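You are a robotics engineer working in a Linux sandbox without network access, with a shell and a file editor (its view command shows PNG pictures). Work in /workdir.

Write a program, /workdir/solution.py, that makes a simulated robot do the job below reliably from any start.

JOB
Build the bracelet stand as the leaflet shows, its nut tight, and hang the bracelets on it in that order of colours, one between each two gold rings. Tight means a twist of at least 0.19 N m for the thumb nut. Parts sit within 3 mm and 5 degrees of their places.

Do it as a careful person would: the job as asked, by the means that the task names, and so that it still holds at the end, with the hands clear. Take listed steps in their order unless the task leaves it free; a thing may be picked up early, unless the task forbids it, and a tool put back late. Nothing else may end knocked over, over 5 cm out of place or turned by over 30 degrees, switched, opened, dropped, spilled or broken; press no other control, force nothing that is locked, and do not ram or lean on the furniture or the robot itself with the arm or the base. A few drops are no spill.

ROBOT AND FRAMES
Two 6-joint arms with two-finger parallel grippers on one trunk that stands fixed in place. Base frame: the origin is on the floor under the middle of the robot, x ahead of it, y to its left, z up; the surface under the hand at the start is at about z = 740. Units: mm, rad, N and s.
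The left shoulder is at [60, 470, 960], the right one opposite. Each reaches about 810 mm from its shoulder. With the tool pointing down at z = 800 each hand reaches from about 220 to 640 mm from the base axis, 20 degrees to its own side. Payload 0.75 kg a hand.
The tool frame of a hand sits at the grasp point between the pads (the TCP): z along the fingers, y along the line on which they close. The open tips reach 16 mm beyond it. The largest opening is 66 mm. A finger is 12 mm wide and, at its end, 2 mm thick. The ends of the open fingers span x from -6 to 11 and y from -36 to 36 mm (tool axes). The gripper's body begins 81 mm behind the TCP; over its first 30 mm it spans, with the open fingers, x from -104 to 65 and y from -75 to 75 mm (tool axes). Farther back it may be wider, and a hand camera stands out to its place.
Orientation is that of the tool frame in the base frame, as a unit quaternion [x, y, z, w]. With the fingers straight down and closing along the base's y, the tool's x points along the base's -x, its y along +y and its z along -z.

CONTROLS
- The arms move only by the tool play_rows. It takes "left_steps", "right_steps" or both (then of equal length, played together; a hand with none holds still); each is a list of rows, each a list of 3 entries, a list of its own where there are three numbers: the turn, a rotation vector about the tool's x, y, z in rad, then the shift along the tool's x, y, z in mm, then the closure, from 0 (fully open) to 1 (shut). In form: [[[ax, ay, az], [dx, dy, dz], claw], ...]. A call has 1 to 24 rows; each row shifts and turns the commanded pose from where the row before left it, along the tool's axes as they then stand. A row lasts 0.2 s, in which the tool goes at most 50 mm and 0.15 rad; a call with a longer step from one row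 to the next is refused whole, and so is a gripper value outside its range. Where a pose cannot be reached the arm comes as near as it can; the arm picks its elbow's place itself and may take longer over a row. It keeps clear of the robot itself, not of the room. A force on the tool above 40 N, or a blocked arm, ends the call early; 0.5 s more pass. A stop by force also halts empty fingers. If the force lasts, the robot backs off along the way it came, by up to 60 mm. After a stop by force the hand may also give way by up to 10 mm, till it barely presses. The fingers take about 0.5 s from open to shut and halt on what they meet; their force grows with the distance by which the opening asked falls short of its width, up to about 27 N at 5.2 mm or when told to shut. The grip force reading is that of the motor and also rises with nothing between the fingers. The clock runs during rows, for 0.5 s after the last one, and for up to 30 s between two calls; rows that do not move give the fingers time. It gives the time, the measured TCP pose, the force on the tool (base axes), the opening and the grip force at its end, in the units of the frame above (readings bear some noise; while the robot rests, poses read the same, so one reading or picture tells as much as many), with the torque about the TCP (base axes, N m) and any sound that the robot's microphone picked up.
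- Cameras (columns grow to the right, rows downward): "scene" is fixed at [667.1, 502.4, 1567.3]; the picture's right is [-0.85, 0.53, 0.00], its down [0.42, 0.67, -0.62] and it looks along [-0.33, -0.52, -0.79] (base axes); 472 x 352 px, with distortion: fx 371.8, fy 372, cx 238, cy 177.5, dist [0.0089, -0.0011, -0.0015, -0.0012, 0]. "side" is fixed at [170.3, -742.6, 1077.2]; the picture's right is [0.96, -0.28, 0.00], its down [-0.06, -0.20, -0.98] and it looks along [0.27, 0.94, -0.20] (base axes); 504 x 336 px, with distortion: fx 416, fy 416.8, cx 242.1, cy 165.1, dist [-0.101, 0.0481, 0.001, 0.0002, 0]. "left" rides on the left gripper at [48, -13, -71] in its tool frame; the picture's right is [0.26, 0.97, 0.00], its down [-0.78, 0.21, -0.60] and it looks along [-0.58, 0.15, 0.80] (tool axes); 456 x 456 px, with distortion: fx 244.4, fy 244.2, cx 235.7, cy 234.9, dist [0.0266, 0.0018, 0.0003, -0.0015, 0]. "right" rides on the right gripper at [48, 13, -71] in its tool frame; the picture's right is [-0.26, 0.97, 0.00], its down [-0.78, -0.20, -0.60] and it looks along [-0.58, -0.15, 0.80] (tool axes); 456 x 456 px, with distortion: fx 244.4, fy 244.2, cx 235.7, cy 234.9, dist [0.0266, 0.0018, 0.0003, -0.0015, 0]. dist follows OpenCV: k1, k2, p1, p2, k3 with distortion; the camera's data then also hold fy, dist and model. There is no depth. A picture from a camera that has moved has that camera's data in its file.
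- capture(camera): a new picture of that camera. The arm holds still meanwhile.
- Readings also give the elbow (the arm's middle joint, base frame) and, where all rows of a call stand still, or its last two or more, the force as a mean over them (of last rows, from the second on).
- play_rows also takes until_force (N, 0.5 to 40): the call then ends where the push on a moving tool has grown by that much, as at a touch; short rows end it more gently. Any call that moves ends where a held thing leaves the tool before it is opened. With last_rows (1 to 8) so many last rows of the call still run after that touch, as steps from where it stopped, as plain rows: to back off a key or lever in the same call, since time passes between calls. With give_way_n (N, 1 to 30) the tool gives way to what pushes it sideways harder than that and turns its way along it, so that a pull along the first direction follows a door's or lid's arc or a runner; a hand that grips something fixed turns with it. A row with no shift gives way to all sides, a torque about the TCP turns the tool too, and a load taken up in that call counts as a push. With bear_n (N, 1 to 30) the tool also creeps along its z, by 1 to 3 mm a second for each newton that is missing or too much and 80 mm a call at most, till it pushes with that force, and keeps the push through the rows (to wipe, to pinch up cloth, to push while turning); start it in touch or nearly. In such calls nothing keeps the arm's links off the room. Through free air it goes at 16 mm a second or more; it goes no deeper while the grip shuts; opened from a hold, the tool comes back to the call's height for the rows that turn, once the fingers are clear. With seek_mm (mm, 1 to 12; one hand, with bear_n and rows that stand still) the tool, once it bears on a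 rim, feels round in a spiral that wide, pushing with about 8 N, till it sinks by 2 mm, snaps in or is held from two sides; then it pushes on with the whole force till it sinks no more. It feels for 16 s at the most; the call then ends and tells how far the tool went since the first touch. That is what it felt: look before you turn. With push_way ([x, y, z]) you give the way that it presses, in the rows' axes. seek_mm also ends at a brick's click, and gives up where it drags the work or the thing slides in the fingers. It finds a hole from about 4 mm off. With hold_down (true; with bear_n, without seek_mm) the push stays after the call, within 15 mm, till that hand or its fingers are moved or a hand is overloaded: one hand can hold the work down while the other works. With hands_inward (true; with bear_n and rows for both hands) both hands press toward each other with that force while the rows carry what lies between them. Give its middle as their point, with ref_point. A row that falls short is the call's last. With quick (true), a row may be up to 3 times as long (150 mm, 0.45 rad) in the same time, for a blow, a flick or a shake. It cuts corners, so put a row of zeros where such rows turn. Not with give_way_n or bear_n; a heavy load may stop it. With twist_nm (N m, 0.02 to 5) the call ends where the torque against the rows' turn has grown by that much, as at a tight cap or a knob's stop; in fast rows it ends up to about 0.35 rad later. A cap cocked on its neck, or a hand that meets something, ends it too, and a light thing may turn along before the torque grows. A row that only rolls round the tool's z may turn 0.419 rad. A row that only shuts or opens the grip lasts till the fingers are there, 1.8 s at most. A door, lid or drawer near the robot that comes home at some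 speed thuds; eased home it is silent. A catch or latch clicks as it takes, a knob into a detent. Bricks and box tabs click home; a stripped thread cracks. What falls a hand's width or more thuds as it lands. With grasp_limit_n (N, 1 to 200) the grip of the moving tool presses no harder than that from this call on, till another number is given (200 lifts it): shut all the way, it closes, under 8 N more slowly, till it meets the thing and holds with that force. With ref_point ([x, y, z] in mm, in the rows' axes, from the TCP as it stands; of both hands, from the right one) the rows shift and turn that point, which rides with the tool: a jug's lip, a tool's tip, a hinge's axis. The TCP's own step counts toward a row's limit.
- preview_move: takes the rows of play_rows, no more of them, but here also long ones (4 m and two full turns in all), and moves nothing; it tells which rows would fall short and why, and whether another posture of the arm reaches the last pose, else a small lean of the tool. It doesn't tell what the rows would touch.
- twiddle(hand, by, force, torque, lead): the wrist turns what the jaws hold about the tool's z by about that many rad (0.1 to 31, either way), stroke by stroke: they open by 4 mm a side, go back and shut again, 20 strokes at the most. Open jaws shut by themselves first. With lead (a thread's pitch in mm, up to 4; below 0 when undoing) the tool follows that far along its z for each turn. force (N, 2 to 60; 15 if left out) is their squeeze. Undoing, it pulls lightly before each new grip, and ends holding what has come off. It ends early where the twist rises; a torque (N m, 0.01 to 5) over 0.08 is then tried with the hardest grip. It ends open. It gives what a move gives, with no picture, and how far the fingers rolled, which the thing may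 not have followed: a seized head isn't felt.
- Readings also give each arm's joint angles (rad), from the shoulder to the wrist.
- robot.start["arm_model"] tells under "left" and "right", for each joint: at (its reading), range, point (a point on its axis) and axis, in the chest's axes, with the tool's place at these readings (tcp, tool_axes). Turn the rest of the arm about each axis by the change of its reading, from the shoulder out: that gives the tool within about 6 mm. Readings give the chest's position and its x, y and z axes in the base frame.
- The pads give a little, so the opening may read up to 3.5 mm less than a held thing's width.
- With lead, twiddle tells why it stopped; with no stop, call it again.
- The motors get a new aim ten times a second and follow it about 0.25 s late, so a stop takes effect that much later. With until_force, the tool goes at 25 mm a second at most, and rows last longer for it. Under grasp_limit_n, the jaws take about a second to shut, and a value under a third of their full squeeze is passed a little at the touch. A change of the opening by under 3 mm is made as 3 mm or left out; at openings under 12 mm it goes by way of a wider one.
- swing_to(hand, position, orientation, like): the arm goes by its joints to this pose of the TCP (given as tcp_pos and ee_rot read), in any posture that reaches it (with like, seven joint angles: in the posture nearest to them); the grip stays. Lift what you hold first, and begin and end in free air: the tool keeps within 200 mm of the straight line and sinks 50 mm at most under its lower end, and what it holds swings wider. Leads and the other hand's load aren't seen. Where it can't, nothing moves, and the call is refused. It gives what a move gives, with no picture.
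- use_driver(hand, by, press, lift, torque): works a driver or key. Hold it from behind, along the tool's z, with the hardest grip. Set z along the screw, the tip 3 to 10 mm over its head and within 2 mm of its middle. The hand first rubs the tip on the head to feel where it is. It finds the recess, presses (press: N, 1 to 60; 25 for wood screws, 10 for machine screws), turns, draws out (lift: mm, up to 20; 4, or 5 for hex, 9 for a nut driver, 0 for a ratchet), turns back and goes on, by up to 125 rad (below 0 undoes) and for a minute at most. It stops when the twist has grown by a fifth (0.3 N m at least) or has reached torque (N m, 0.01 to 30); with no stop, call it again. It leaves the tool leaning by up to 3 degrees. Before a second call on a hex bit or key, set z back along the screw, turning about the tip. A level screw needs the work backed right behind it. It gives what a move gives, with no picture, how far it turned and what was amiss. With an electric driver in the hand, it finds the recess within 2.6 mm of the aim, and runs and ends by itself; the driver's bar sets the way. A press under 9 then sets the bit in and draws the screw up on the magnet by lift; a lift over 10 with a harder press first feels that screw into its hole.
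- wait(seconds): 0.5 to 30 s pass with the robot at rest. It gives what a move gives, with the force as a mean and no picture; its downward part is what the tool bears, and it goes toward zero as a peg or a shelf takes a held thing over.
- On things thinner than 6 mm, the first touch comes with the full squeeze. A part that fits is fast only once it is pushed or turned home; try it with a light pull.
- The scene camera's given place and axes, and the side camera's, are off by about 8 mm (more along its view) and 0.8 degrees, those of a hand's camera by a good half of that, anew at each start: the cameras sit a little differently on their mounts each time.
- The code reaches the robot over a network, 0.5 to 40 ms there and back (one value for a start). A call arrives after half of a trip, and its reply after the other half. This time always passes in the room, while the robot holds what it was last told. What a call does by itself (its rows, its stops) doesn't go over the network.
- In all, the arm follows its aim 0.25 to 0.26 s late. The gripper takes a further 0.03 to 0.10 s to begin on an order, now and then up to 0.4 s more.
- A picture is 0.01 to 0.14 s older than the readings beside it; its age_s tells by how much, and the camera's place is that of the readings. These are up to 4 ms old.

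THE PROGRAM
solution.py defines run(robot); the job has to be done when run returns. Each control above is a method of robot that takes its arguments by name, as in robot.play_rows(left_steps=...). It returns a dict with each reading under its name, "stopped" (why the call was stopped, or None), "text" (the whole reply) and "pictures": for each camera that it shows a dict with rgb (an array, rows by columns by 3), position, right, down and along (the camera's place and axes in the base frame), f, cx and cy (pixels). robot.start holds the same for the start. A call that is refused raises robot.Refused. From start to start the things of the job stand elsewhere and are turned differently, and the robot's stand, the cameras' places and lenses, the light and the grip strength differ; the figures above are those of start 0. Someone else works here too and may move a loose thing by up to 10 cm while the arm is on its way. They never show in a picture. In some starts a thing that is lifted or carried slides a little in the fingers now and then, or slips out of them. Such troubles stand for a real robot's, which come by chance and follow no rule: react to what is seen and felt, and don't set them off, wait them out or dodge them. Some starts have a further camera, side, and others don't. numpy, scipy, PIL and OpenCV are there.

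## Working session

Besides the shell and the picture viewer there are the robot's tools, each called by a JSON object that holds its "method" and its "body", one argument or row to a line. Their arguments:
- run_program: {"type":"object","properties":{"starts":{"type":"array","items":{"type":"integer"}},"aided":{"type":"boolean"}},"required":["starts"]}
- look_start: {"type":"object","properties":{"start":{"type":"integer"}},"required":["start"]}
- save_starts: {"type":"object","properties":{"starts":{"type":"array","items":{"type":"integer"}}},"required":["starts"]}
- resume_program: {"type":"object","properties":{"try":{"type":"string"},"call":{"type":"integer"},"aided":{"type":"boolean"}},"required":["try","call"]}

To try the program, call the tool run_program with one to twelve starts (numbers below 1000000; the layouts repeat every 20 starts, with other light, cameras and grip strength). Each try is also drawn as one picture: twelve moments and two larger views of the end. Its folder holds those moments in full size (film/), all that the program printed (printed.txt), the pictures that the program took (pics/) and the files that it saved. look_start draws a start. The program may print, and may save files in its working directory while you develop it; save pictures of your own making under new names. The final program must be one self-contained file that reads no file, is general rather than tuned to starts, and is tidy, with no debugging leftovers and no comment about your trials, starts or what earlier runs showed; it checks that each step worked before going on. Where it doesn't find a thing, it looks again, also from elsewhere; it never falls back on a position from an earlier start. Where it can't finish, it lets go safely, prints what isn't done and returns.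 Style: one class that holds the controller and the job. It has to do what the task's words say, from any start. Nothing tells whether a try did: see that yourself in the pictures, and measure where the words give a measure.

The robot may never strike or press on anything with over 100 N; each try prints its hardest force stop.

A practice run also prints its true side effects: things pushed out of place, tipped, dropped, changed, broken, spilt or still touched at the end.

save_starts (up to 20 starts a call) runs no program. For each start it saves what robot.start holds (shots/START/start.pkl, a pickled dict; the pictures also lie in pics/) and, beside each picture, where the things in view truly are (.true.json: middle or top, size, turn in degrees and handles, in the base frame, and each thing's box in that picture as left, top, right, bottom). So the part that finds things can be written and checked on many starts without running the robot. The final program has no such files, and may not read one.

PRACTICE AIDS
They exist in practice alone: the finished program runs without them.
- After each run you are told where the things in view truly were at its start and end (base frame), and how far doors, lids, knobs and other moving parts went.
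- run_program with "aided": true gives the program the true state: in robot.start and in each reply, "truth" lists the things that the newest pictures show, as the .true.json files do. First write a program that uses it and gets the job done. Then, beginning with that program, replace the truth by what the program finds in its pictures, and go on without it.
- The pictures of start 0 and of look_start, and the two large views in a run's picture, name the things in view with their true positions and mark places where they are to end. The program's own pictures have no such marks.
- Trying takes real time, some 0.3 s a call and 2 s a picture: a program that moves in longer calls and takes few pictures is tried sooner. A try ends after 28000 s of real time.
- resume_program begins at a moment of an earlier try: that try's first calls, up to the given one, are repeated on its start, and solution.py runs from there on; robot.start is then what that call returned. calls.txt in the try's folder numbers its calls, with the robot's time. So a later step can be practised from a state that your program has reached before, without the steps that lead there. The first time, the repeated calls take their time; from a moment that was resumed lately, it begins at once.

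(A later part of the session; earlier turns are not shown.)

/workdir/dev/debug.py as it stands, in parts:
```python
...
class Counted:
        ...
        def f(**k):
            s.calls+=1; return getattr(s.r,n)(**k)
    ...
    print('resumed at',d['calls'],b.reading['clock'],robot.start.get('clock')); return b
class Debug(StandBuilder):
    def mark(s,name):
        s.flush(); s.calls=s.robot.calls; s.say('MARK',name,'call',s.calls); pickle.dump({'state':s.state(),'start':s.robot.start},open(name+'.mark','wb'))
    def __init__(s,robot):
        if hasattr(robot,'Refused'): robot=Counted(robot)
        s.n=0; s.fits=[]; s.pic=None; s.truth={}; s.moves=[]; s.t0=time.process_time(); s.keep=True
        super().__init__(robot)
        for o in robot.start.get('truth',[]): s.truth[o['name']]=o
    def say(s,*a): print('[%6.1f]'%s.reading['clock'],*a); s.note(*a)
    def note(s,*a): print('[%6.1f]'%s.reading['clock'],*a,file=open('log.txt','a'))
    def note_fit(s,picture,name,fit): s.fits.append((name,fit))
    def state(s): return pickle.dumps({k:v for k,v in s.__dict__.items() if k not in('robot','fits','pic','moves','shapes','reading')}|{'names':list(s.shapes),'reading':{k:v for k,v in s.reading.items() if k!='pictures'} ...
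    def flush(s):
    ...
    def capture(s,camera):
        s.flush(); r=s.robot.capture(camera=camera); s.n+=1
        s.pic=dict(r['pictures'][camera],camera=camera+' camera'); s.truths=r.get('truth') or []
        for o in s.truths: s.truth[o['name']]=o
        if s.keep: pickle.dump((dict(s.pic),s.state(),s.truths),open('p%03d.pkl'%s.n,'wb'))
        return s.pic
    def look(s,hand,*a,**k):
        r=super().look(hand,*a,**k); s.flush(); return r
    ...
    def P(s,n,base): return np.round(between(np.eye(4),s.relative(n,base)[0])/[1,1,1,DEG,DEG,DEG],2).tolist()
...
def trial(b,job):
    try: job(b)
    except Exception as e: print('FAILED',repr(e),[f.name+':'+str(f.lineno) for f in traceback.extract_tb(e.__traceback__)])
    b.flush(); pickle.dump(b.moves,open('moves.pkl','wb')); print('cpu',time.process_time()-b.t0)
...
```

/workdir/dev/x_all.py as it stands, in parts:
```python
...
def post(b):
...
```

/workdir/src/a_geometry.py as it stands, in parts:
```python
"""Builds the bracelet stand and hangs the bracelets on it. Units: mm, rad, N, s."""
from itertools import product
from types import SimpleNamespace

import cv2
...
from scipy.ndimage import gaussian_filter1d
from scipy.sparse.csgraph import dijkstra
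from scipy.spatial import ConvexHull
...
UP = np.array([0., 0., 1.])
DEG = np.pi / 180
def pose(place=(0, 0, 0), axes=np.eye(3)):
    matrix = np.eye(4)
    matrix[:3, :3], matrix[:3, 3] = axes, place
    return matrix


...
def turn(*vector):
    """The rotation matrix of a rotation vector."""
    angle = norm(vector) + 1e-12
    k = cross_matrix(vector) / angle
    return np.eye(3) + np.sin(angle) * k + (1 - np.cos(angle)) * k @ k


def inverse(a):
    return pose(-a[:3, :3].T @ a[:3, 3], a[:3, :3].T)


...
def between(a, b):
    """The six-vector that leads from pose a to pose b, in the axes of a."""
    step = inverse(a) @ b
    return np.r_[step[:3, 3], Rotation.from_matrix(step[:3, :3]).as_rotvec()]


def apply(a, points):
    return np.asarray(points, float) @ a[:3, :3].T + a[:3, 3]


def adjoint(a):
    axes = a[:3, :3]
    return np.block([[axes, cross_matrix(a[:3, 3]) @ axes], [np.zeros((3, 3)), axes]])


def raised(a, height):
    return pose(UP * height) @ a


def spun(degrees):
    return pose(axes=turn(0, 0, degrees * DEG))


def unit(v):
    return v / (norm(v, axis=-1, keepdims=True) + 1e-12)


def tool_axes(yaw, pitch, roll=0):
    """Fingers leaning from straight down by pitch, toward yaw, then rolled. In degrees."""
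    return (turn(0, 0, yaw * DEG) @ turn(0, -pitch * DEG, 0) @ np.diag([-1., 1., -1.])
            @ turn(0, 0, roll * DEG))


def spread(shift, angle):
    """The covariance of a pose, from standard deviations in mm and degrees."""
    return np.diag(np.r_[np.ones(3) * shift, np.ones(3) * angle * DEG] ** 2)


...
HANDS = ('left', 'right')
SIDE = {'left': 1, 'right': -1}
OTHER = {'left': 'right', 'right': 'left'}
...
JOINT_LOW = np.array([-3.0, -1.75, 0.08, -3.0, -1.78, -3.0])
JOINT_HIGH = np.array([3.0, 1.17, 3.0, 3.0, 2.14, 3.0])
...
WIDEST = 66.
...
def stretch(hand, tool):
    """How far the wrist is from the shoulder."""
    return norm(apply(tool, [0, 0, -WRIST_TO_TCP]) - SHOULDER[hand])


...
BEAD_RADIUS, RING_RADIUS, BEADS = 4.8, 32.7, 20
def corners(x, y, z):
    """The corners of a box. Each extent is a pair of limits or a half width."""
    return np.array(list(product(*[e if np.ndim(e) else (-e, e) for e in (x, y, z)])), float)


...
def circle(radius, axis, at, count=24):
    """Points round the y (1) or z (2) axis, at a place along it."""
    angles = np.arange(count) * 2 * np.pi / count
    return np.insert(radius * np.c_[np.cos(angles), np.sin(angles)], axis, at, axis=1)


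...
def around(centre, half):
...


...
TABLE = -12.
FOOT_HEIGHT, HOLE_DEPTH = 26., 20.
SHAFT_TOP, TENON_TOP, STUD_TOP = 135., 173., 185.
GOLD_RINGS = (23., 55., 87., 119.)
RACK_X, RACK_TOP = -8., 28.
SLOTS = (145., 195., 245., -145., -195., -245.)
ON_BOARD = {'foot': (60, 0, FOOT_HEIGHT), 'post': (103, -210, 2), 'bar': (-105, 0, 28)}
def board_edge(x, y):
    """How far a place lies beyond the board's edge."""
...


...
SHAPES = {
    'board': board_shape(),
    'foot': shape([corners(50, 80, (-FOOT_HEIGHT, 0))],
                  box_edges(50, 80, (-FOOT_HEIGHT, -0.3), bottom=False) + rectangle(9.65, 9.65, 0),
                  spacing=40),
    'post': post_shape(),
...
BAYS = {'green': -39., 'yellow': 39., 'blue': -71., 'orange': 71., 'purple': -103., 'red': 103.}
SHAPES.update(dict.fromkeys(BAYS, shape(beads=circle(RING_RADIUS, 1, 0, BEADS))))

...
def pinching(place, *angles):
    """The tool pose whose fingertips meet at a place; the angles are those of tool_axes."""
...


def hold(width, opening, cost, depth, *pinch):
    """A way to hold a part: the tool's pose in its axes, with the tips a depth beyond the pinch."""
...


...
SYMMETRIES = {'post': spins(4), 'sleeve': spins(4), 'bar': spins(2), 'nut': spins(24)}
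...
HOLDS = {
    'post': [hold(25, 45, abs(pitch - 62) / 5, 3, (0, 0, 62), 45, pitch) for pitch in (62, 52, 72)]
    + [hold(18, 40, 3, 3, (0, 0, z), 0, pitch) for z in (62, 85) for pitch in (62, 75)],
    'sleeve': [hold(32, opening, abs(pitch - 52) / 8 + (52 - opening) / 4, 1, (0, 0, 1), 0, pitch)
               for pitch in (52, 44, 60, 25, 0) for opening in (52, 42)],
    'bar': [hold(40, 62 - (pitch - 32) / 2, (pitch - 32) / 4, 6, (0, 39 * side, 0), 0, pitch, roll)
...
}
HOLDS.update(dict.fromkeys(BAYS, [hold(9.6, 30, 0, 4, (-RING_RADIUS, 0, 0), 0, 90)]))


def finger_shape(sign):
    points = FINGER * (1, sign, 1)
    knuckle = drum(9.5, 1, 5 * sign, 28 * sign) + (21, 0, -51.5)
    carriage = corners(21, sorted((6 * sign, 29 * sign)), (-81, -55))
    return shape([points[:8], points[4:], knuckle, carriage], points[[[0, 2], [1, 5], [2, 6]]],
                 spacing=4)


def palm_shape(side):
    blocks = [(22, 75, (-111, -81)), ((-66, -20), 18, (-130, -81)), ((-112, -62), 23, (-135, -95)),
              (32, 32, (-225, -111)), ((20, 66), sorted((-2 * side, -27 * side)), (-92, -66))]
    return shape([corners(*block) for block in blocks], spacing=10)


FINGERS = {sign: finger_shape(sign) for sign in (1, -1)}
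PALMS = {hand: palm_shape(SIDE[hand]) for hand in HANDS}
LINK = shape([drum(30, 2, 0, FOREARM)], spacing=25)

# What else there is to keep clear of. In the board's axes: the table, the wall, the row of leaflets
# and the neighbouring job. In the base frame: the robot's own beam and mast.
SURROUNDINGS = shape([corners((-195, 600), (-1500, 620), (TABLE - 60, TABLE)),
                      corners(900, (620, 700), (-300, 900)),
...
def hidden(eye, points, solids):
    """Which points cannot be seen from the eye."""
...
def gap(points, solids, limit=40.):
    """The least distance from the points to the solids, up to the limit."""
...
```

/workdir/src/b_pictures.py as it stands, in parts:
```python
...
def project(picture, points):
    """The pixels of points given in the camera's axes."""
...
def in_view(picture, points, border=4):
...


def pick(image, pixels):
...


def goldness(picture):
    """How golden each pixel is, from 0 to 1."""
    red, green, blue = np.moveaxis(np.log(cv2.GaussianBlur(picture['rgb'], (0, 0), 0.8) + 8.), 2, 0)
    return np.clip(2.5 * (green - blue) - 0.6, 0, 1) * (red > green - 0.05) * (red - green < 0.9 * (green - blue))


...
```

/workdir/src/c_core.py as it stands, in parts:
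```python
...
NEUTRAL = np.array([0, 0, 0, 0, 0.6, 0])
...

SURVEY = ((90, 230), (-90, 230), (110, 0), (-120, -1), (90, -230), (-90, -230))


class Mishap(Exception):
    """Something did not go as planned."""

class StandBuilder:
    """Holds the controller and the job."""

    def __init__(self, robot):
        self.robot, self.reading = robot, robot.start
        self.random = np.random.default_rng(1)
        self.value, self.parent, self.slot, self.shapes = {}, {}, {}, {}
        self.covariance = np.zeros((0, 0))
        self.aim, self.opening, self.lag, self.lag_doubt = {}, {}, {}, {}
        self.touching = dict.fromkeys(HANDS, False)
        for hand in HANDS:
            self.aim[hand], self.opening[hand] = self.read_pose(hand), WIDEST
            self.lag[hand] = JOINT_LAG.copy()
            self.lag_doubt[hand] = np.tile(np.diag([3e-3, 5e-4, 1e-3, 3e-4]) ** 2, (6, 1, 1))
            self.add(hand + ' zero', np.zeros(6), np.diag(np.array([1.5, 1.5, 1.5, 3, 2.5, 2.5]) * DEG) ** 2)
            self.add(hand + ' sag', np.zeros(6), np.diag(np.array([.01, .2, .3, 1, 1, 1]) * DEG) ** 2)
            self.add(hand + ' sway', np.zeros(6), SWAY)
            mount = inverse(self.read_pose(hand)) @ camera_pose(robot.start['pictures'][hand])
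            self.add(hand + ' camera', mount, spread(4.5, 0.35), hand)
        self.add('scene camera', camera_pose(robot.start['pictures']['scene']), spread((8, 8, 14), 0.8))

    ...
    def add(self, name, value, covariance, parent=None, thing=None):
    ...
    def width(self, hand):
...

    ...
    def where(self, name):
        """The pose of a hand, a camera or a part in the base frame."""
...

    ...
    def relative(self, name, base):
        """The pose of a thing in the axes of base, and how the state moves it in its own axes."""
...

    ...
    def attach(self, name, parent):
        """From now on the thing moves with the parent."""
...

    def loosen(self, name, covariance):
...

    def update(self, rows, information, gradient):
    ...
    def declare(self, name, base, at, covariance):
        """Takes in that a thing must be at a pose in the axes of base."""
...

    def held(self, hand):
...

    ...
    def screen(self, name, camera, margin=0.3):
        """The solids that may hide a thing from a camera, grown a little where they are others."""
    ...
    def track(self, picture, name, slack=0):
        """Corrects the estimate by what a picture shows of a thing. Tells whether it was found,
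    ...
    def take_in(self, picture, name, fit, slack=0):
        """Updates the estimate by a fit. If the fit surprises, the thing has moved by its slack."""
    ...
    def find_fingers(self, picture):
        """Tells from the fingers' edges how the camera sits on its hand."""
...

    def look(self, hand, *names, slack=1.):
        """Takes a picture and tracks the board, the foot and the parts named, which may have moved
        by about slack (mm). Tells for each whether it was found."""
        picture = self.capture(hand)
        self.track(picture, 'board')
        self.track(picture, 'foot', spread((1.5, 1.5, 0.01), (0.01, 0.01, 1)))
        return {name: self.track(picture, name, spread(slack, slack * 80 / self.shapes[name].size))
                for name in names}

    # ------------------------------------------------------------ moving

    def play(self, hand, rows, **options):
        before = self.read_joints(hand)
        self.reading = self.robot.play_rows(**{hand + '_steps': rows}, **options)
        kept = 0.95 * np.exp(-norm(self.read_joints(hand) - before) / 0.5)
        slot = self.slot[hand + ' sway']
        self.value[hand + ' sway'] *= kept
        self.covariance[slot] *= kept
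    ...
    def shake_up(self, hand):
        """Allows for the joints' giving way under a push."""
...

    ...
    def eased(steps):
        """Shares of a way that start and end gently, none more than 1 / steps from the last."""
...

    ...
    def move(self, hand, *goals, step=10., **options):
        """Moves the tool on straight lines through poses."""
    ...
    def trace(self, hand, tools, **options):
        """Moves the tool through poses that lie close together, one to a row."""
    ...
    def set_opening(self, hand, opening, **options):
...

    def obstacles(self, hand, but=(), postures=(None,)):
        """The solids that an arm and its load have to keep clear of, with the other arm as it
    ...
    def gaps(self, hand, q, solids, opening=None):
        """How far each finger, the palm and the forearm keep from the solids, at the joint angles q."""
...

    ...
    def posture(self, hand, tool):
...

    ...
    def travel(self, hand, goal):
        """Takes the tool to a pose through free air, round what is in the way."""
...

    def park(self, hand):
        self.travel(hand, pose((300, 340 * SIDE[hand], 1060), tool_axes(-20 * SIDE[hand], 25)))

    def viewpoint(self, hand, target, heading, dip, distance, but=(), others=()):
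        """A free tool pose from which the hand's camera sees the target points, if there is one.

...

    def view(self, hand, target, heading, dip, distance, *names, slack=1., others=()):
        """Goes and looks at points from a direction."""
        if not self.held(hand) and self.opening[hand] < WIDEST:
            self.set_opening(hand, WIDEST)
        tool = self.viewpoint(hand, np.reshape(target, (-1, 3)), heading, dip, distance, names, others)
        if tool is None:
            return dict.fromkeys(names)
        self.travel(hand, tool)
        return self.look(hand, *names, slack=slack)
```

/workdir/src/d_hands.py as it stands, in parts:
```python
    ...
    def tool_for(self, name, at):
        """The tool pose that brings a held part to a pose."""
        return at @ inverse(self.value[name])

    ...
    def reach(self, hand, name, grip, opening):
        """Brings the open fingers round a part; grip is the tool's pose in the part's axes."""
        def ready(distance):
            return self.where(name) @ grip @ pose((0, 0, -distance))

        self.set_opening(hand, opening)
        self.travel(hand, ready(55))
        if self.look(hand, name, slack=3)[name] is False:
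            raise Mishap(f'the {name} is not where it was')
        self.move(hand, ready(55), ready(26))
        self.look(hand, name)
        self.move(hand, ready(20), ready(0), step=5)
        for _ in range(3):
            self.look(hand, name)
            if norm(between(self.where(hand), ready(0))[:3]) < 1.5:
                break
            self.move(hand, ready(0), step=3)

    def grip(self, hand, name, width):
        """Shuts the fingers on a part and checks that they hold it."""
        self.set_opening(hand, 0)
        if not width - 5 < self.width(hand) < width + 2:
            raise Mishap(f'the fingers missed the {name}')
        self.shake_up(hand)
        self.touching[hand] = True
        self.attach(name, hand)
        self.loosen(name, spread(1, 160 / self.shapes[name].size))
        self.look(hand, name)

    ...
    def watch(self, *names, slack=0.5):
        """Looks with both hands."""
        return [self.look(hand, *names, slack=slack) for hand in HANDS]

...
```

View /workdir/v/a.png

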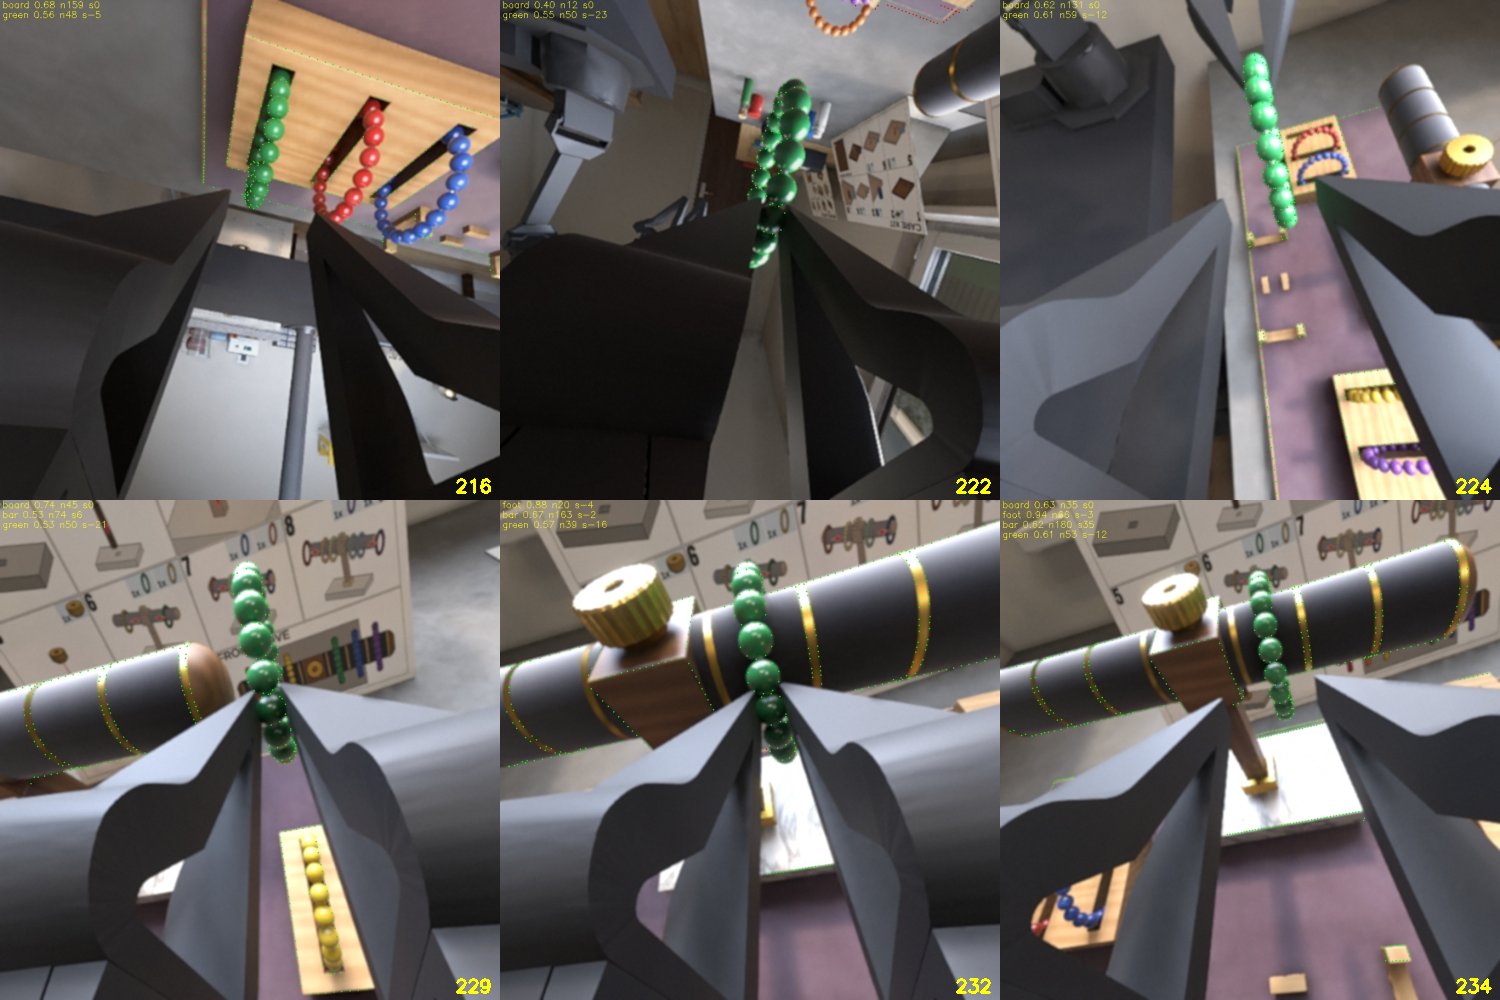

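```bash
cd /workdir; rm -rf runs/00[3-9]* runs/01[0-7]*; python3 - <<'E'
p='/workdir/src/a_geometry.py'; s=open(p).read()
s=s.replace("""HOLDS.update(dict.fromkeys(BAYS, [hold(9.6, 30, 0, 4, (-RING_RADIUS, 0, 0), 0, 90)]))
""","""HOLDS.update(dict.fromkeys(BAYS, [hold(9.6, 30, 0, 4, (-RING_RADIUS, 0, 0), 0, 90)]))


def heights(*levels):
    return [pose((0, 0, z)) for z in levels]


# What each part goes onto, and the poses in that thing's axes through which it gets there.
ONTO = {'post': 'foot', 'sleeve': 'post', 'bar': 'post', 'nut': 'bar', **dict.fromkeys(BAYS, 'bar')}
COURSES = {'post': heights(25, 0, -HOLE_DEPTH),
           'sleeve': heights(STUD_TOP + 30, STUD_TOP + 10, STUD_TOP - 15, SHAFT_TOP + 8, 110, 70, 40,
                             HOLE_DEPTH + 8),
           'bar': heights(STUD_TOP + 45, STUD_TOP + 25, TENON_TOP + 20, 175, 162, SHAFT_TOP + 20),
           'nut': heights(65, 50, 38) + [pose((0, 0, 33)) @ spun(-yaw) for yaw in (0, 35, 70)]}
COURSES.update({name: [pose((0, y * np.sign(bay), 0)) for y in (170, 145, 116, abs(bay))]
                + [pose((0, bay, -7.5))] for name, bay in BAYS.items()})

# For the parts that are pushed on: the pose of the course at which the two meet, what the free hand
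# has to see of that, and its line of sight (its widest heading, its dip and its length).
MOUTHS = {'post': (1, corners(10, 10, (0.5, 40)), 60, 30, 140),
          'sleeve': (3, corners(16, 16, (115, 165)), 80, 10, 140),
          'bar': (2, corners(20, 17, (150, 215)), 20, 0, 150),
          'nut': (2, corners(13, 13, (22, 55)), 70, 5, 120)}
""")
open(p,'w').write(s)

p='/workdir/src/c_core.py'; s=open(p).read()
s=s.replace("""SURVEY = ((90, 230), (-90, 230), (110, 0), (-120, -1), (90, -230), (-90, -230))
""","""
# Places on the board to look at: first those that cover it, then others in between.
SURVEYS = (((-10, 200), (-10, -200), (120, 200), (120, -200), (-140, 190), (-140, -190), (130, 0), (-100, -1)),
           ((60, 300), (60, -300), (-80, 310), (-80, -310), (60, 90), (60, -90), (170, 110), (170, -110),
            (170, 300), (170, -300), (-170, 60)))
FOOT_PLAY = spread((1.5, 1.5, 0.01), (0.01, 0.01, 1))
POST_PLAY = spread((0.4, 0.4, 0.01), (1, 1, 1.5))
""")
s=s.replace("""        self.touching = dict.fromkeys(HANDS, False)
""","""        self.touching = dict.fromkeys(HANDS, False)
        self.play_of, self.done = {'board': 0, 'foot': FOOT_PLAY}, []
""")
old=s[s.index("    def look(self, hand, *names"):s.index("    # ------------------------------------------------------------ moving")]
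s=s.replace(old,'''    def look(self, hand, *names, slack=1.):
        """Takes a picture and tracks the board, what stands of the stand, and the parts named, which
        may have moved by about slack (mm). Tells for each whether it was found."""
        self.picture = self.capture(hand)
        loose = {name: spread(slack, slack * 80 / SHAPES[name].size) for name in names}
        return {name: self.track(self.picture, name, play)
                for name, play in {**self.play_of, **loose}.items() if name in self.shapes}

''')
old=s[s.index("    def view(self, hand, target"):]
s=s.replace(old,'''    def view(self, hand, *sight, **options):
        """Takes a hand to a viewpoint. Tells whether there is one."""
        if not self.held(hand) and self.opening[hand] < WIDEST:
            self.set_opening(hand, WIDEST)
        tool = self.viewpoint(hand, *sight, **options)
        if tool is not None:
            self.travel(hand, tool)
        return tool is not None
''')
s=s.replace('''    def park(self, hand):
        self.travel(hand, pose((300, 340 * SIDE[hand], 1060), tool_axes(-20 * SIDE[hand], 25)))
''','''    def park(self, hand):
        rest = pose((300, 340 * SIDE[hand], 1060), tool_axes(-20 * SIDE[hand], 25))
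        if norm(between(self.where(hand), rest)) > 20:
            self.travel(hand, rest)
''')
open(p,'w').write(s)
E
cat > src/d_find.py <<'E'

    # ------------------------------------------------------------ finding

    def discover(self, picture, name, parent, guesses, covariance, least):
        """Tries a thing at each guessed pose and keeps the best fit, if its share is above least."""
        fits = []
        for guess in guesses:
            self.add(name, guess, covariance, parent, SHAPES[name])
            fits.append((guess, self.fit(picture, name, 0)))
        self.dbg = sorted([(round(float(f.share * f.count ** 0.3),2),round(float(f.share),2),round(f.count),g[:3,3].round().tolist()) for g,f in fits if f])[::-1]
        fits = [(guess, fit) for guess, fit in fits if fit and fit.share > least]
        self.shapes.pop(name, None)
        if fits:
            guess, fit = max(fits, key=lambda pair: pair[1].share * pair[1].count ** 0.3)
            self.add(name, guess, covariance, parent, SHAPES[name])
            self.take_in(picture, name, fit)
        return bool(fits)

    def find_board(self, picture):
        guesses = [pose((x, y, 740 - TABLE)) for x in range(390, 600, 50) for y in range(-60, 160, 50)]
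        if not self.discover(picture, 'board', None, guesses, spread((35, 35, 2), (0.05, 0.05, 3)), 0.55):
            return False
        for name, place in ON_BOARD.items():
            self.add(name, pose(place), spread((1, 1, 0.2), (0.3, 0.3, 1)), 'board', SHAPES[name])
        return True

    def gold_spots(self, picture, name):
        """The places on and round the board where a picture shows gold that is nothing known."""
        x, y = np.mgrid[-200:220:3., -420:420:3.]
        camera = self.where(picture['camera'])
        places = apply(self.where('board'), np.stack([x, y, np.where(board_edge(x, y) < 0, 12, 0)], -1))
        seen = apply(inverse(camera), places)
        gold = pick(goldness(picture).astype(np.float32), project(picture, seen)) * in_view(picture, seen)
        some = gold > 0.1
        solids = self.screen(name, picture['camera'], margin=3)
        gold[some] *= ~hidden(camera[:3, 3], places[some], solids)
        gold[abs(board_edge(x, y)) < 7] *= 0.5
        gold = cv2.GaussianBlur(gold, (0, 0), 3.5)
        peaks = np.argwhere((gold == cv2.dilate(gold, np.ones((9, 9)))) & (gold > 0.12))
        return [(x[i, j], y[i, j]) for i, j in sorted(peaks, key=lambda ij: -gold[tuple(ij)])[:4]]

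    def spot(self, picture, name):
        """Looks for the sleeve or the nut in a picture."""
        self.shapes.pop(name, None)
        guesses = []
        for x, y in self.gold_spots(picture, name):
            beyond = board_edge(x, y)
            outward = np.array([board_edge(x + 1, y) - beyond, board_edge(x, y + 1) - beyond, 0])
            rests = [pose((x, y, 8))] * int(beyond < 8) + [pose((x, y, 8 + TABLE))] * int(beyond > 8)
            if -6 < beyond < 24:
                rests.append(pose((x, y, 4), turn(*np.cross(UP, unit(outward)) * 28 * DEG)))
            guesses += [rest @ spun(yaw) for rest in rests for yaw in (range(0, 90, 18) if name == 'sleeve' else [0])]
        return self.discover(picture, name, 'board', guesses, spread((5, 5, 1.5), (4, 4, 7)), 0.5)

    def scan(self, x, y):
        """Looks down on a place on the board with the nearer hand. Tells whether that can be done."""
        hand = 'left' if y >= 0 else 'right'
        target = apply(self.where('board'), corners(around(x, 55), around(y, 90), (30, 30))[::2])
        if abs(y) < 120:
            self.park(OTHER[hand])
        if not self.view(hand, target, -15 * SIDE[hand], 70, 260, but=self.shapes):
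            return False
        self.look(hand)
        return True

    def search(self, name):
        """Looks for a loose part, first round its last place, then all over the board."""
        self.shapes.pop(name, None)
        last = self.relative(name, 'board')[0][:2, 3] if name in self.value else np.zeros(2)
        for places in ([last], *SURVEYS):
            for place in sorted(places, key=lambda xy: norm(xy - last)):
                if self.scan(*place) and self.spot(self.picture, name):
                    return
        raise Mishap(f'the {name} is nowhere to be seen')

    def slot_colour(self, y):
        """The colour of the bracelet in a slot, as the latest picture shows it, or None."""
        camera = self.where(self.picture['camera'])
        ring = circle(RING_RADIUS, 1, 0, 60)
        beads = apply(self.where('board'), ring[ring[:, 2] > 5] + (RACK_X, y, RING_HEIGHT))
        seen = apply(inverse(camera), beads)
        clear = in_view(self.picture, seen) & ~hidden(camera[:3, 3], beads, self.screen(None, self.picture['camera']))
        if clear.sum() < 12:
            return None
        return np.median(pick(self.picture['rgb'], project(self.picture, seen[None, clear]))[0], axis=0)

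    def survey(self):
        """Finds the board and everything on it, and gets to know the arms on the way."""
        for hand in HANDS:
            self.find_fingers(dict(self.robot.start['pictures'][hand], camera=hand + ' camera'))
        if not self.find_board(self.capture('scene')):
            raise Mishap('the board is nowhere to be seen')
        for name, y in zip(BAYS, SLOTS):
            self.add(name, pose((RACK_X, y, RING_HEIGHT)), RACKED, 'board', SHAPES[name])
        for hand in HANDS:
            self.park(hand)
            self.look(hand)
        for name in BAYS:
            self.shapes.pop(name)
        colours = {y: [] for y in SLOTS}
        for count, place in enumerate(SURVEYS[0] + SURVEYS[1]):
            missing = [name for name in ('sleeve', 'nut') if name not in self.shapes]
            if count >= 4 and not missing and all(colours.values()):
                break
            if self.scan(*place):
                for name in missing:
                    self.spot(self.picture, name)
                for y, seen in colours.items():
                    seen += [colour for colour in [self.slot_colour(y)] if colour is not None]
        if not all(colours.values()):
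            raise Mishap('the bracelets cannot all be seen')
        hues = np.array([hue(np.median(colours[y], axis=0)) for y in SLOTS])
        self.say('HUES', hues.round(), [np.median(colours[y], axis=0).tolist() for y in SLOTS])
        misfit = abs((hues[:, None] - list(HUES.values()) + 180) % 360 - 180)
        for y, index in zip(SLOTS, linear_sum_assignment(misfit ** 2)[1]):
            name = list(HUES)[index]
            self.add(name, pose((RACK_X, y, RING_HEIGHT)), RACKED, 'board', SHAPES[name])
E
rm src/e_find.py src/d_hands.py
cat > src/e_hands.py <<'E'

    # ------------------------------------------------------------ choosing how to hold

    def merit(self, hand, tools, opening, solids):
        """Rates tool poses by the room and the reach that they leave. Below 5 it gets tight."""
        postures = [self.posture(hand, tool) for tool in tools]
        if any(q is None for q in postures):
            return -np.inf
        worst = 16.
        for tool, q in zip(tools, postures):
            worst = min(worst, 606 - stretch(hand, tool), 6 + 60 * abs(q[4]),
                        6 + 60 * np.minimum(q - JOINT_LOW, JOINT_HIGH - q).min(),
                        *self.gaps(hand, q, solids, opening) * (2.2, 2.2, 1, 1))
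            if worst < -1:
                return -np.inf
        slant = np.arccos(-tools[0][2, 2]) / DEG
        return worst + 2 * min(worst - 5, 0) - abs(slant - 55) / 15 - abs(postures[0] - NEUTRAL)[3:].sum() / 3

    def best_turn(self, hand, name, tool):
        """How a part held with the tool so is best turned on its course: the merit and the turn."""
        base, solids = self.where(ONTO[name]), self.obstacles(hand, but=(name,), postures=())
        turns = [(0, symmetry) for symmetry in SYMMETRIES[name]]
        if name in BAYS:
            turns += [(abs(yaw), spun(yaw) @ symmetry) for yaw in (-6 * SIDE[hand], -12 * SIDE[hand])
                      for symmetry in SYMMETRIES[name]]
        opening = HOLDS[name][0].width + 10
        return max(((self.merit(hand, [base @ at @ turned @ tool for at in COURSES[name]], opening, solids)
                     - cost, turned) for cost, turned in turns), key=itemgetter(0))

    def best_taking(self, name, at, prospects, lift=45):
        """The best way to take a part that is at a pose: its merit, the hand and the hold.

        The prospects give each hand's and hold's merit for what comes after."""
        best = (-np.inf, None, None)
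        for hand, after in prospects.items():
            solids = self.obstacles(hand, but=(name,), postures=() if lift else (None,))
            for (way, prospect), symmetry in product(zip(HOLDS[name], after), SYMMETRIES[name]):
                tool = at @ symmetry @ way.tool
                if max(prospect, 16 - DETOUR) - way.cost > best[0]:
                    merit = self.merit(hand, [tool, tool @ pose((0, 0, -26)), tool @ pose((0, 0, -55)),
                                              raised(tool, lift)], way.opening, solids)
                    merit = max(min(merit, prospect) + merit / 10, merit - DETOUR) - way.cost
                    if merit > best[0]:
                        best = merit, hand, SimpleNamespace(**{**vars(way), 'tool': symmetry @ way.tool})
        return best

    def prospects(self, name, hands=HANDS):
        return {hand: [self.best_turn(hand, name, way.tool)[0] for way in HOLDS[name]] for hand in hands}

    # ------------------------------------------------------------ taking and placing

    def tool_for(self, name, at):
        """The tool pose that brings a held part to a pose."""
        return at @ inverse(self.value[name])

    def watch(self, *names, slack=0.5):
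        """Looks with both hands."""
        return [self.look(hand, *names, slack=slack) for hand in HANDS]

    def close_in(self, hand, name, goal):
        """Corrects by sight till the tool is at the pose that the function goal gives."""
        for _ in range(3):
            self.look(hand, name)
            if norm(between(self.where(hand), goal())[:3]) < 1.5:
                return
            self.move(hand, goal(), step=3)

    def take(self, hand, name, way):
        """Brings the fingers round a part, shuts them and checks that they hold it."""
        def ready(distance=0):
            return self.where(name) @ way.tool @ pose((0, 0, -distance))

        self.set_opening(hand, way.opening)
        self.travel(hand, ready(55))
        for distance in (26, 0):
            if self.look(hand, name, slack=3 if distance else 1)[name] is False:
                raise Lost(f'the {name} is not where it was')
            self.move(hand, ready(distance + 24), ready(distance), step=8 if distance else 5)
        self.close_in(hand, name, ready)
        self.set_opening(hand, 0)
        if not way.width - 5 < self.width(hand) < way.width + 2:
            raise Mishap(f'the fingers missed the {name}')
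        self.shake_up(hand)
        self.touching[hand] = True
        self.attach(name, hand)
        self.loosen(name, spread(1, 160 / SHAPES[name].size))
        self.look(hand, name)

    def release(self, hand, name, onto):
        self.attach(name, onto)
        self.set_opening(hand, min(self.width(hand) + 20, WIDEST))
        self.shake_up(hand)
        self.loosen(name, spread(1, 120 / SHAPES[name].size))

    def withdraw(self, hand, distance=45):
        self.move(hand, self.where(hand) @ pose((0, 0, -distance)), step=8)

    def pick_up(self, name):
        if name not in self.shapes:
            self.search(name)
        merit, hand, way = self.best_taking(name, self.where(name), self.prospects(name))
        if hand is None:
            raise Mishap(f'the {name} lies where no hand can take it')
        self.say('PICK', name, hand, round(merit, 1), (self.where(name) @ way.tool)[:3, 2] * 10, self.P(name, 'board'))
        self.park(OTHER[hand])
        self.take(hand, name, way)
        self.move(hand, raised(self.where(hand), 45), step=5)
        self.look(hand, name, slack=3)

    def hand_over(self, name):
        giver = self.parent[name]
        taker = OTHER[giver]
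        self.travel(giver, pose((370, 45 * SIDE[giver], 1040), tool_axes(-90 * SIDE[giver], 65)))
        self.look(giver, name, slack=3)
        merit, _, way = self.best_taking(name, self.where(name), self.prospects(name, [taker]), lift=0)
        if way is None:
            raise Mishap(f'the {name} cannot be handed over')
        self.say('OVER', name, round(merit, 1), (self.where(name) @ way.tool)[:3, 2] * 10)
        self.take(taker, name, way)
        self.set_opening(giver, way.opening)
        self.withdraw(giver)
        self.park(giver)
        self.look(taker, name, slack=3)

    def put_down(self, name):
        """Lays a part where it can be taken again in a way that suits its course."""
        hand, prospects, board = self.parent[name], self.prospects(name), self.where('board')
        solids, best = self.obstacles(hand, but=(name,), postures=()), (-np.inf, None)
        for _ in range(150):
            x, y = self.random.uniform((-110, -260), (115, 260))
            at = board @ pose((x, y, 8)) @ spun(self.random.uniform(0, 360))
            tool = self.tool_for(name, at)
            if gap(apply(raised(at, 20), SHAPES[name].points * (1.6, 1.6, 1)), solids) > 8 \
                    and self.merit(hand, [tool, raised(tool, 30), tool @ pose((0, 0, -45))], 52, solids) > 3:
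                best = max(best, (self.best_taking(name, at, prospects)[0], inverse(board) @ at), key=itemgetter(0))
                if best[0] > 7:
                    break
        if best[1] is None:
            raise Mishap(f'there is no place to lay the {name}')
        self.say('PUT', name, best[0], best[1][:3, 3])
        self.travel(hand, self.tool_for(name, board @ raised(best[1], 30)))
        for height in (8, 0):
            self.look(hand, name)
            self.move(hand, self.tool_for(name, self.where('board') @ raised(best[1], height)), step=4, free=height > 0)
        self.release(hand, name, 'board')
        self.withdraw(hand)
        self.look(hand, name, slack=3)

    def fetch(self, name):
        """Gets a part into a hand that can bring it to its place.

        Gives that hand, and a function that tells the tool's pose for a pose on the part's course."""
        for _ in range(4):
            if self.parent.get(name) not in HANDS:
                self.pick_up(name)
            hand = self.parent[name]
            merit, turned = self.best_turn(hand, name, inverse(self.value[name]))
            self.say('TURN', name, hand, round(merit, 1), 'width', self.width(hand))
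            if merit > -8:
                return hand, lambda at: self.tool_for(name, self.where(ONTO[name]) @ at @ turned)
            if name in BAYS:
                self.hand_over(name)
            else:
                self.put_down(name)
        raise Mishap(f'no hand can bring the {name} to its place')
E
cat > src/f_job.py <<'E'

    # ------------------------------------------------------------ the steps

    def offset(self, name, at):
        """How far a part's origin is from that of a pose on its course."""
        return self.relative(name, ONTO[name])[0][:3, 3] - at[:3, 3]

    def insert(self, hand, name, tool, mouth):
        """Feels a held part into its mate with light, circling touches. At the mouth the two just meet."""
        def above(height, aside=(0, 0)):
            return tool(pose((*aside, height)) @ mouth)

        for attempt in range(10):
            for _ in range(4):
                self.move(hand, above(8), step=4, free=not self.touching[hand])
                self.watch(name)
                self.move(hand, above(3.5), step=3)
                self.watch(name)
                if norm(self.offset(name, mouth)[:2]) < 1.3:
                    break
            self.say('HOVER', name, self.P(name, ONTO[name]))
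            aside = self.random.normal(size=2) * 0.1 * attempt
            spiral = [above(2.5 - 0.4 * k, aside + 0.12 * k * turn(0, 0, 0.9 * k)[0, :2]) for k in range(17)]
            self.trace(hand, spiral + [above(-5, aside)], free=False)
            self.watch(name)
            self.say('PECK', name, self.P(name, ONTO[name]))
            if self.offset(name, mouth)[2] < -2.2:
                return
        raise Mishap(f'the {name} does not go in')

    def bring(self, name, also=()):
        """Fetches a part and starts it onto its mate, while the free hand watches from the side.

        Gives the hand, and the function for the tool's poses. The watcher also keeps clear of also."""
        hand, tool = self.fetch(name)
        course, (mouth, target, widest, dip, distance) = COURSES[name], MOUTHS[name]
        self.travel(hand, tool(course[0]))
        self.look(hand, name, slack=3)
        heading = np.arctan2(*self.where(hand)[1::-1, 2]) / DEG
        heading = SIDE[hand] * np.clip(90 + SIDE[hand] * heading, 20, widest)
        self.view(OTHER[hand], apply(self.where(ONTO[name]), target), heading, dip, distance, but=(name, 'post', 'bar'),
                  others=[tool(at) for at in course[mouth:] + course[:mouth]] + (also(hand) if also else []))
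        self.watch(name, slack=3)
        for at in course[1:mouth]:
            self.move(hand, tool(at), step=5)
            self.watch(name)
        self.insert(hand, name, tool, course[mouth])
        return hand, tool

    def mount(self, name):
        """Puts the post into the foot, or the sleeve or the bar onto the post."""
        hand, tool = self.bring(name)
        seat = COURSES[name][-1]
        for at in COURSES[name][MOUTHS[name][0] + 1:-1]:
            self.move(hand, tool(at), step=5, free=False)
            self.watch(name)
        for push in (1, 2, 3, 3):
            self.move(hand, tool(raised(seat, -push)), step=4, free=False)
            self.watch(name)
            self.say('SEAT', name, self.P(name, ONTO[name]))
            if self.offset(name, seat)[2] < 2:
                break
        self.release(hand, name, ONTO[name])
        self.watch(name)
        self.withdraw(hand)
        self.watch(name)
        self.say('LEFT', name, self.P(name, ONTO[name]))
        if norm(self.offset(name, seat)) > 3.5:
            raise Mishap(f'the {name} does not sit in its place')
        self.declare(name, ONTO[name], seat @ pose(axes=self.value[name][:3, :3]), spread((0.4, 0.4, 0.1), 3))
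        if name == 'post':
            self.play_of['post'] = POST_PLAY
        if name == 'bar':
            self.attach('bar', 'foot')
            self.attach('post', 'bar')
            lever = adjoint(inverse(seat))
            del self.play_of['post']
            self.play_of.update(bar=lever @ POST_PLAY @ lever.T, post=spread((0.5, 0.5, 0.01), 0.01))

    def nut_tool(self, yaw, pitch):
        """The tool pose with the fingertips a little past the middle of the nut on its stud."""
        return pose(self.where('nut')[:3, 3]) @ pinching((0, 0, 2.5), yaw, pitch) @ pose((0, 0, 5))

    def widest_stroke(self, hand):
        """The longest clockwise turn of a hand round the stud: its first and last yaw, its pitch."""
        solids, strokes = self.obstacles(hand, but=('nut', 'post'), postures=()), []
        for pitch in (50, 56, 62):
            first = None
            for yaw in range(130, -131, -5):
                tools = [self.where('bar') @ pinching((0, 0, z), yaw, pitch) for z in (30, 36)]
                if self.merit(hand, tools, 44, solids) < 3:
                    first = None
                else:
                    first = yaw if first is None else first
                    strokes.append((first, yaw, pitch))
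        if not strokes:
            raise Mishap('the nut cannot be turned')
        return max(strokes, key=lambda stroke: min(stroke[0] - stroke[1], 115) - stroke[2] / 2)

    def swing(self, hand, yaw, pitch, **options):
        """Turns a hand about the nut."""
        along = self.where(hand)[:3, 2]
        now = np.array([np.arctan2(along[1], along[0]), np.arccos(-along[2])]) / DEG
        way = (yaw, pitch) - now
        self.trace(hand, [self.nut_tool(*now + way * share) for share in self.eased(norm(way) / 7.5)], **options)

    def screw_on(self, name):
        """Starts the nut on its stud and turns it stroke by stroke till it is tight."""
        def strokes(hand):
            first, last, pitch = self.widest_stroke(hand)
            return [self.where('bar') @ pinching((0, 0, 30), yaw, pitch) for yaw in np.linspace(first, last, 5)]

        hand, tool = self.bring(name, strokes)
        self.trace(hand, [tool(pose((0, 0, 32.5)) @ spun(-70 * share)) for share in self.eased(9)], free=False)
        self.watch(name)
        self.release(hand, name, 'bar')
        first, last, pitch = self.widest_stroke(hand)
        self.say('STROKE', first, last, pitch)
        firm = 0
        for _ in range(int(3000 / (first - last)) + 4):
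            self.swing(hand, first, pitch)
            self.look(OTHER[hand], name, slack=0.5)
            self.close_in(hand, name, lambda: self.nut_tool(first, pitch))
            low = self.relative(name, 'bar')[0][2, 3] < NUT_SEAT + 1.5
            self.set_opening(hand, 0)
            try:
                if firm:
                    self.swing(hand, first - 30, pitch, free=False)
                    break
                self.swing(hand, last, pitch, free=False, twist_nm=0.16)
            except Mishap as stop:
                firm = low and 'torque' in str(stop)
            self.say('stroke', self.P(name, 'bar')[:3], self.width(hand), self.reading[hand + '_moment'], firm)
            self.set_opening(hand, 44)
            self.shake_up(hand)
        for _ in range(3):
            self.watch(name)
            skew = (np.arctan2(*self.relative('bar', 'foot')[0][1::-1, 0]) / DEG + 45) % 90 - 45
            self.say('SKEW', skew)
            if abs(skew) < 1.2 or not firm:
                break
            self.swing(hand, np.arctan2(*self.where(hand)[1::-1, 2]) / DEG - skew, pitch, free=False)
        self.set_opening(hand, 44)
        self.withdraw(hand)
        if not firm:
            raise Mishap('the nut is not tight')

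    def hang(self, name):
        hand, tool = self.fetch(name)
        course = COURSES[name]
        self.travel(hand, tool(course[0]))
        for at in course[1:-1]:
            self.look(hand, name, slack=2)
            self.move(hand, tool(at), step=6)
        self.close_in(hand, name, lambda: tool(course[-2]))
        self.move(hand, tool(course[-1]), step=3, free=False)
        self.look(hand, name, slack=2)
        self.release(hand, name, 'bar')
        self.withdraw(hand)
        seen = self.look(hand, name, slack=3)[name]
        self.say('HUNG', name, seen, self.offset(name, course[-1]), self.P('bar', 'foot'))
        if not seen or norm(self.offset(name, course[-1])) > 3:
            raise Mishap(f'the {name} bracelet does not hang in its place')

    def work(self):
        self.survey()
        self.mark('survey')
        steps = {'post': self.mount, 'sleeve': self.mount, 'bar': self.mount, 'nut': self.screw_on,
                 **dict.fromkeys(BAYS, self.hang)}
        self.steps(steps)

    def steps(self, steps):
        for name, step in steps.items():
            if name in self.done:
                continue
            try:
                step(name)
            except Lost as trouble:
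                self.say('LOST', trouble)
                if not self.spot(self.picture, name):
                    self.search(name)
                step(name)
            self.done.append(name)
            self.mark(name)
        for hand in HANDS:
            self.park(hand)
E
python3 - <<'E'
p='/workdir/src/a_geometry.py'; s=open(p).read()
s=s.replace("from itertools import product\n","from itertools import product\nfrom operator import itemgetter\n")
s=s.replace("from scipy.sparse","from scipy.optimize import linear_sum_assignment\nfrom scipy.sparse")
s=s.replace("RACK_X, RACK_TOP = -8., 28.","NUT_SEAT = 28.\nRACK_X, RACK_TOP, RING_HEIGHT = -8., 28., 40.")
s=s.replace("SHAPES.update(dict.fromkeys(BAYS","HUES = {'green': 135, 'yellow': 52, 'blue': 222, 'orange': 25, 'purple': 280, 'red': 358}\nSHAPES.update(dict.fromkeys(BAYS")
open(p,'w').write(s)
p='/workdir/src/b_pictures.py'; s=open(p).read()
s=s.replace('''def goldness(picture):''','''def hue(colour):
    return cv2.cvtColor(np.float32([[colour]]), cv2.COLOR_RGB2HSV)[0, 0, 0]


def goldness(picture):''')
s=s.replace("""    return np.clip(2.5 * (green - blue) - 0.6, 0, 1) * (red > green - 0.05) * (red - green < 0.9 * (green - blue))
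""","""    glare = np.clip((green - 5.4) / 0.15, 0, 1)
    return (np.clip((2.5 + 3 * glare) * (green - blue) - 0.6 + 0.3 * glare, 0, 1)
            * (red > green - 0.05) * (red - green < 0.9 * (green - blue)))
""")
open(p,'w').write(s)
p='/workdir/src/c_core.py'; s=open(p).read()
s=s.replace("POST_PLAY =","RACKED = spread((1.5, 1, 1), (3, 8, 2))\nDETOUR = 20\nPOST_PLAY =")
s=s.replace('''class StandBuilder:''','''class Lost(Mishap):
    """A part is no longer where it was thought to be."""


class StandBuilder:''')
open(p,'w').write(s)
p='/workdir/dev/debug.py'; s=open(p).read()
s=s.replace("'shapes','reading')","'shapes','reading','picture')")
s=s.replace("def say(s,*a): print('[%6.1f]'%s.reading['clock'],*a); s.note(*a)","def say(s,*a):\n        s.note(*a)\n        if s.loud or a[0] in ('LOST','TROUBLE'): print('[%6.1f]'%s.reading['clock'],*a)")
s=s.replace("class Debug(StandBuilder):\n","class Debug(StandBuilder):\n    loud=False\n")
open(p,'w').write(s)
E
cat > dev/x_full.py <<'E'
def run(robot): trial(Debug(robot),lambda b:b.work())
E
dev/b.sh x_full.py; python3 -c "exec(open('solution.py').read())"
```

```text
(no output)
```

{"method": "run_program", "body": {
  "starts": [3]
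}}

```text
start 3: the program ran to its end; ended at 273 s after 171 calls; force stops 0; side effects: none; picture: runs/028_start3/film.png
truly, at the start (base frame, mm): square post middle [538.0, -175.0, 846.0], turned -90.0 degrees; square sleeve middle [521.0, 312.0, 760.0], turned 178.0 degrees; velvet bar middle [330.0, 35.0, 780.0], turned -90.0 degrees; bead bracelet middle [427.0, 230.0, 792.0], turned -172.0 degrees; bead bracelet middle [427.0, -210.0, 792.0], turned -172.0 degrees; bead bracelet middle [427.0, -110.0, 792.0], turned -172.0 degrees; bead bracelet middle [427.0, 280.0, 792.0], turned -172.0 degrees; bead bracelet middle [427.0, 180.0, 792.0], turned -172.0 degrees; bead bracelet middle [427.0, -160.0, 792.0], turned -172.0 degrees; thumb nut middle [535.0, 260.0, 760.0], turned 90.0 degrees; bracelet board middle [435.0, 35.0, 761.0], turned -90.0 degrees; marble foot middle [495.0, 35.0, 765.0], turned -90.0 degrees; bracelet stand leaflet middle [712.0, -48.0, 873.0], turned -84.0 degrees
truly, at the end (base frame, mm): square post middle [495.0, 35.0, 850.0], turned -89.0 degrees; square sleeve middle [495.0, 34.0, 786.0], turned -89.0 degrees; velvet bar middle [496.0, 35.0, 913.0], turned -88.0 degrees; bead bracelet middle [427.0, 229.0, 792.0], turned 90.0 degrees; bead bracelet middle [427.0, -211.0, 792.0], turned 90.0 degrees; bead bracelet middle [427.0, -111.0, 792.0], turned 90.0 degrees; bead bracelet middle [427.0, 279.0, 792.0], turned 90.0 degrees; bead bracelet middle [427.0, 179.0, 792.0], turned 90.0 degrees; bead bracelet middle [427.0, -161.0, 792.0], turned 90.0 degrees; thumb nut middle [535.0, 260.0, 760.0], turned 90.0 degrees; marble foot middle [495.0, 35.0, 765.0], turned -90.0 degrees; bracelet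 board middle [435.0, 35.0, 761.0], turned -90.0 degrees; bracelet stand leaflet middle [712.0, -48.0, 873.0], turned -84.0 degrees
FAILED Mishap('a place is out of reach') ['trial:1623', '<lambda>:1636', 'work:1524', 'steps:1531', 'screw_on:1467', 'bring:1389', 'fetch:1344', 'pick_up:1295', 'take:1267', 'move:941']
cpu 30.812260265
```

```bash
cd /workdir; grep -v -e '  move' -e '  pic' runs/028_start3/log.txt | cut -c1-220; tail -5 runs/028_start3/log.txt | cut -c1-200
```

```text
[  31.3] HUES [231.   2. 129.  46. 276.  32.] [[77.0, 89.0, 158.0], [188.0, 70.0, 65.0], [96.0, 162.0, 106.0], [218.0, 191.0, 101.0], [170.0, 121.0, 203.0], [245.0, 190.0, 127.0]]
[  31.3] MARK survey call 14
[  31.3] PICK post right 12.6 [ 0.1  8.8 -4.7] [103.0, -210.0, 2.0, 0.0, 0.0, 0.0]
[  56.5] TURN post right 14.5 width 17.4
[  72.2] HOVER post [0.06, -0.74, 3.83, -0.18, -0.02, -0.03]
[  77.1] PECK post [0.09, -0.13, -5.76, -0.72, 0.85, -0.13]
[  79.6] SEAT post [-0.19, -0.13, -20.88, -0.25, 0.14, 0.2]
[  84.3] LEFT post [-0.7, -0.1, -21.23, 0.02, -0.01, 0.2]
[  84.3] MARK post call 51
[  84.3] PICK sleeve left 6.0 [-0.1 -7.1 -7. ] [86.17, 278.29, 8.07, 6.54, -3.77, 91.55]
[ 122.5] TURN sleeve left 10.5 width 31.3
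[ 152.3] HOVER sleeve [0.0, 0.87, 147.39, 0.32, -0.28, -179.94]
[ 157.2] PECK sleeve [0.01, -2.02, 137.49, -0.79, -1.08, 178.62]
[ 171.0] SEAT sleeve [0.38, -0.65, 33.65, 0.94, 0.36, 179.0]
[ 173.0] SEAT sleeve [0.38, -1.73, 33.35, 0.15, 1.77, -179.49]
[ 175.0] SEAT sleeve [0.26, -1.0, 28.99, 0.1, 0.03, 175.41]
[ 179.6] LEFT sleeve [0.69, -1.24, 27.44, 0.61, 1.46, 174.22]
[ 179.6] MARK sleeve call 117
[ 179.6] PICK bar left 9.5 [ 5.3 -0.  -8.5] [-105.0, 0.0, 28.0, 0.0, 0.0, 0.0]
[ 207.8] TURN bar left 13.9 width 39.1
[ 229.5] HOVER bar [-0.41, -1.1, 196.74, -0.02, -0.03, -0.21]
[ 234.4] PECK bar [-0.17, 0.44, 188.0, -0.68, -0.04, 0.53]
[ 241.1] SEAT bar [-0.04, 0.33, 155.67, -0.77, 0.08, -0.05]
[ 246.0] LEFT bar [-0.18, 0.13, 155.29, -0.54, -0.83, 0.15]
[ 246.0] MARK bar call 164
[ 246.0] PICK nut left -0.9 [-3.6 -3.1 -8.8] [101.26, 224.38, 7.22, -0.01, -11.52, 0.92]
[ 246.0] MARK bar call 164
[ 246.0] PICK nut left -0.9 [-3.6 -3.1 -8.8] [101.26, 224.38, 7.22, -0.01, -11.52, 0.92]
[ 259.2]   move r 41 [ 300. -341. 1060.] e [-8. -1.  1.  5.  2. -2.] [ 0.1 -1.4 -0.3] F [0.2, 0.0, -1.9]
[ 273.1]   move l 49 [557. 276. 818.] e [ -2.   5.  -0.  -6. -10.  -4.] [ 0.7 -2.6 -2.6] F [4.6, 0.1, 0.3]
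[ 273.1]   pic 90 left  board:0.64/130/0 foot:0.72/15/-4 bar:0.52/8/4 nut:0.57/29/51
```

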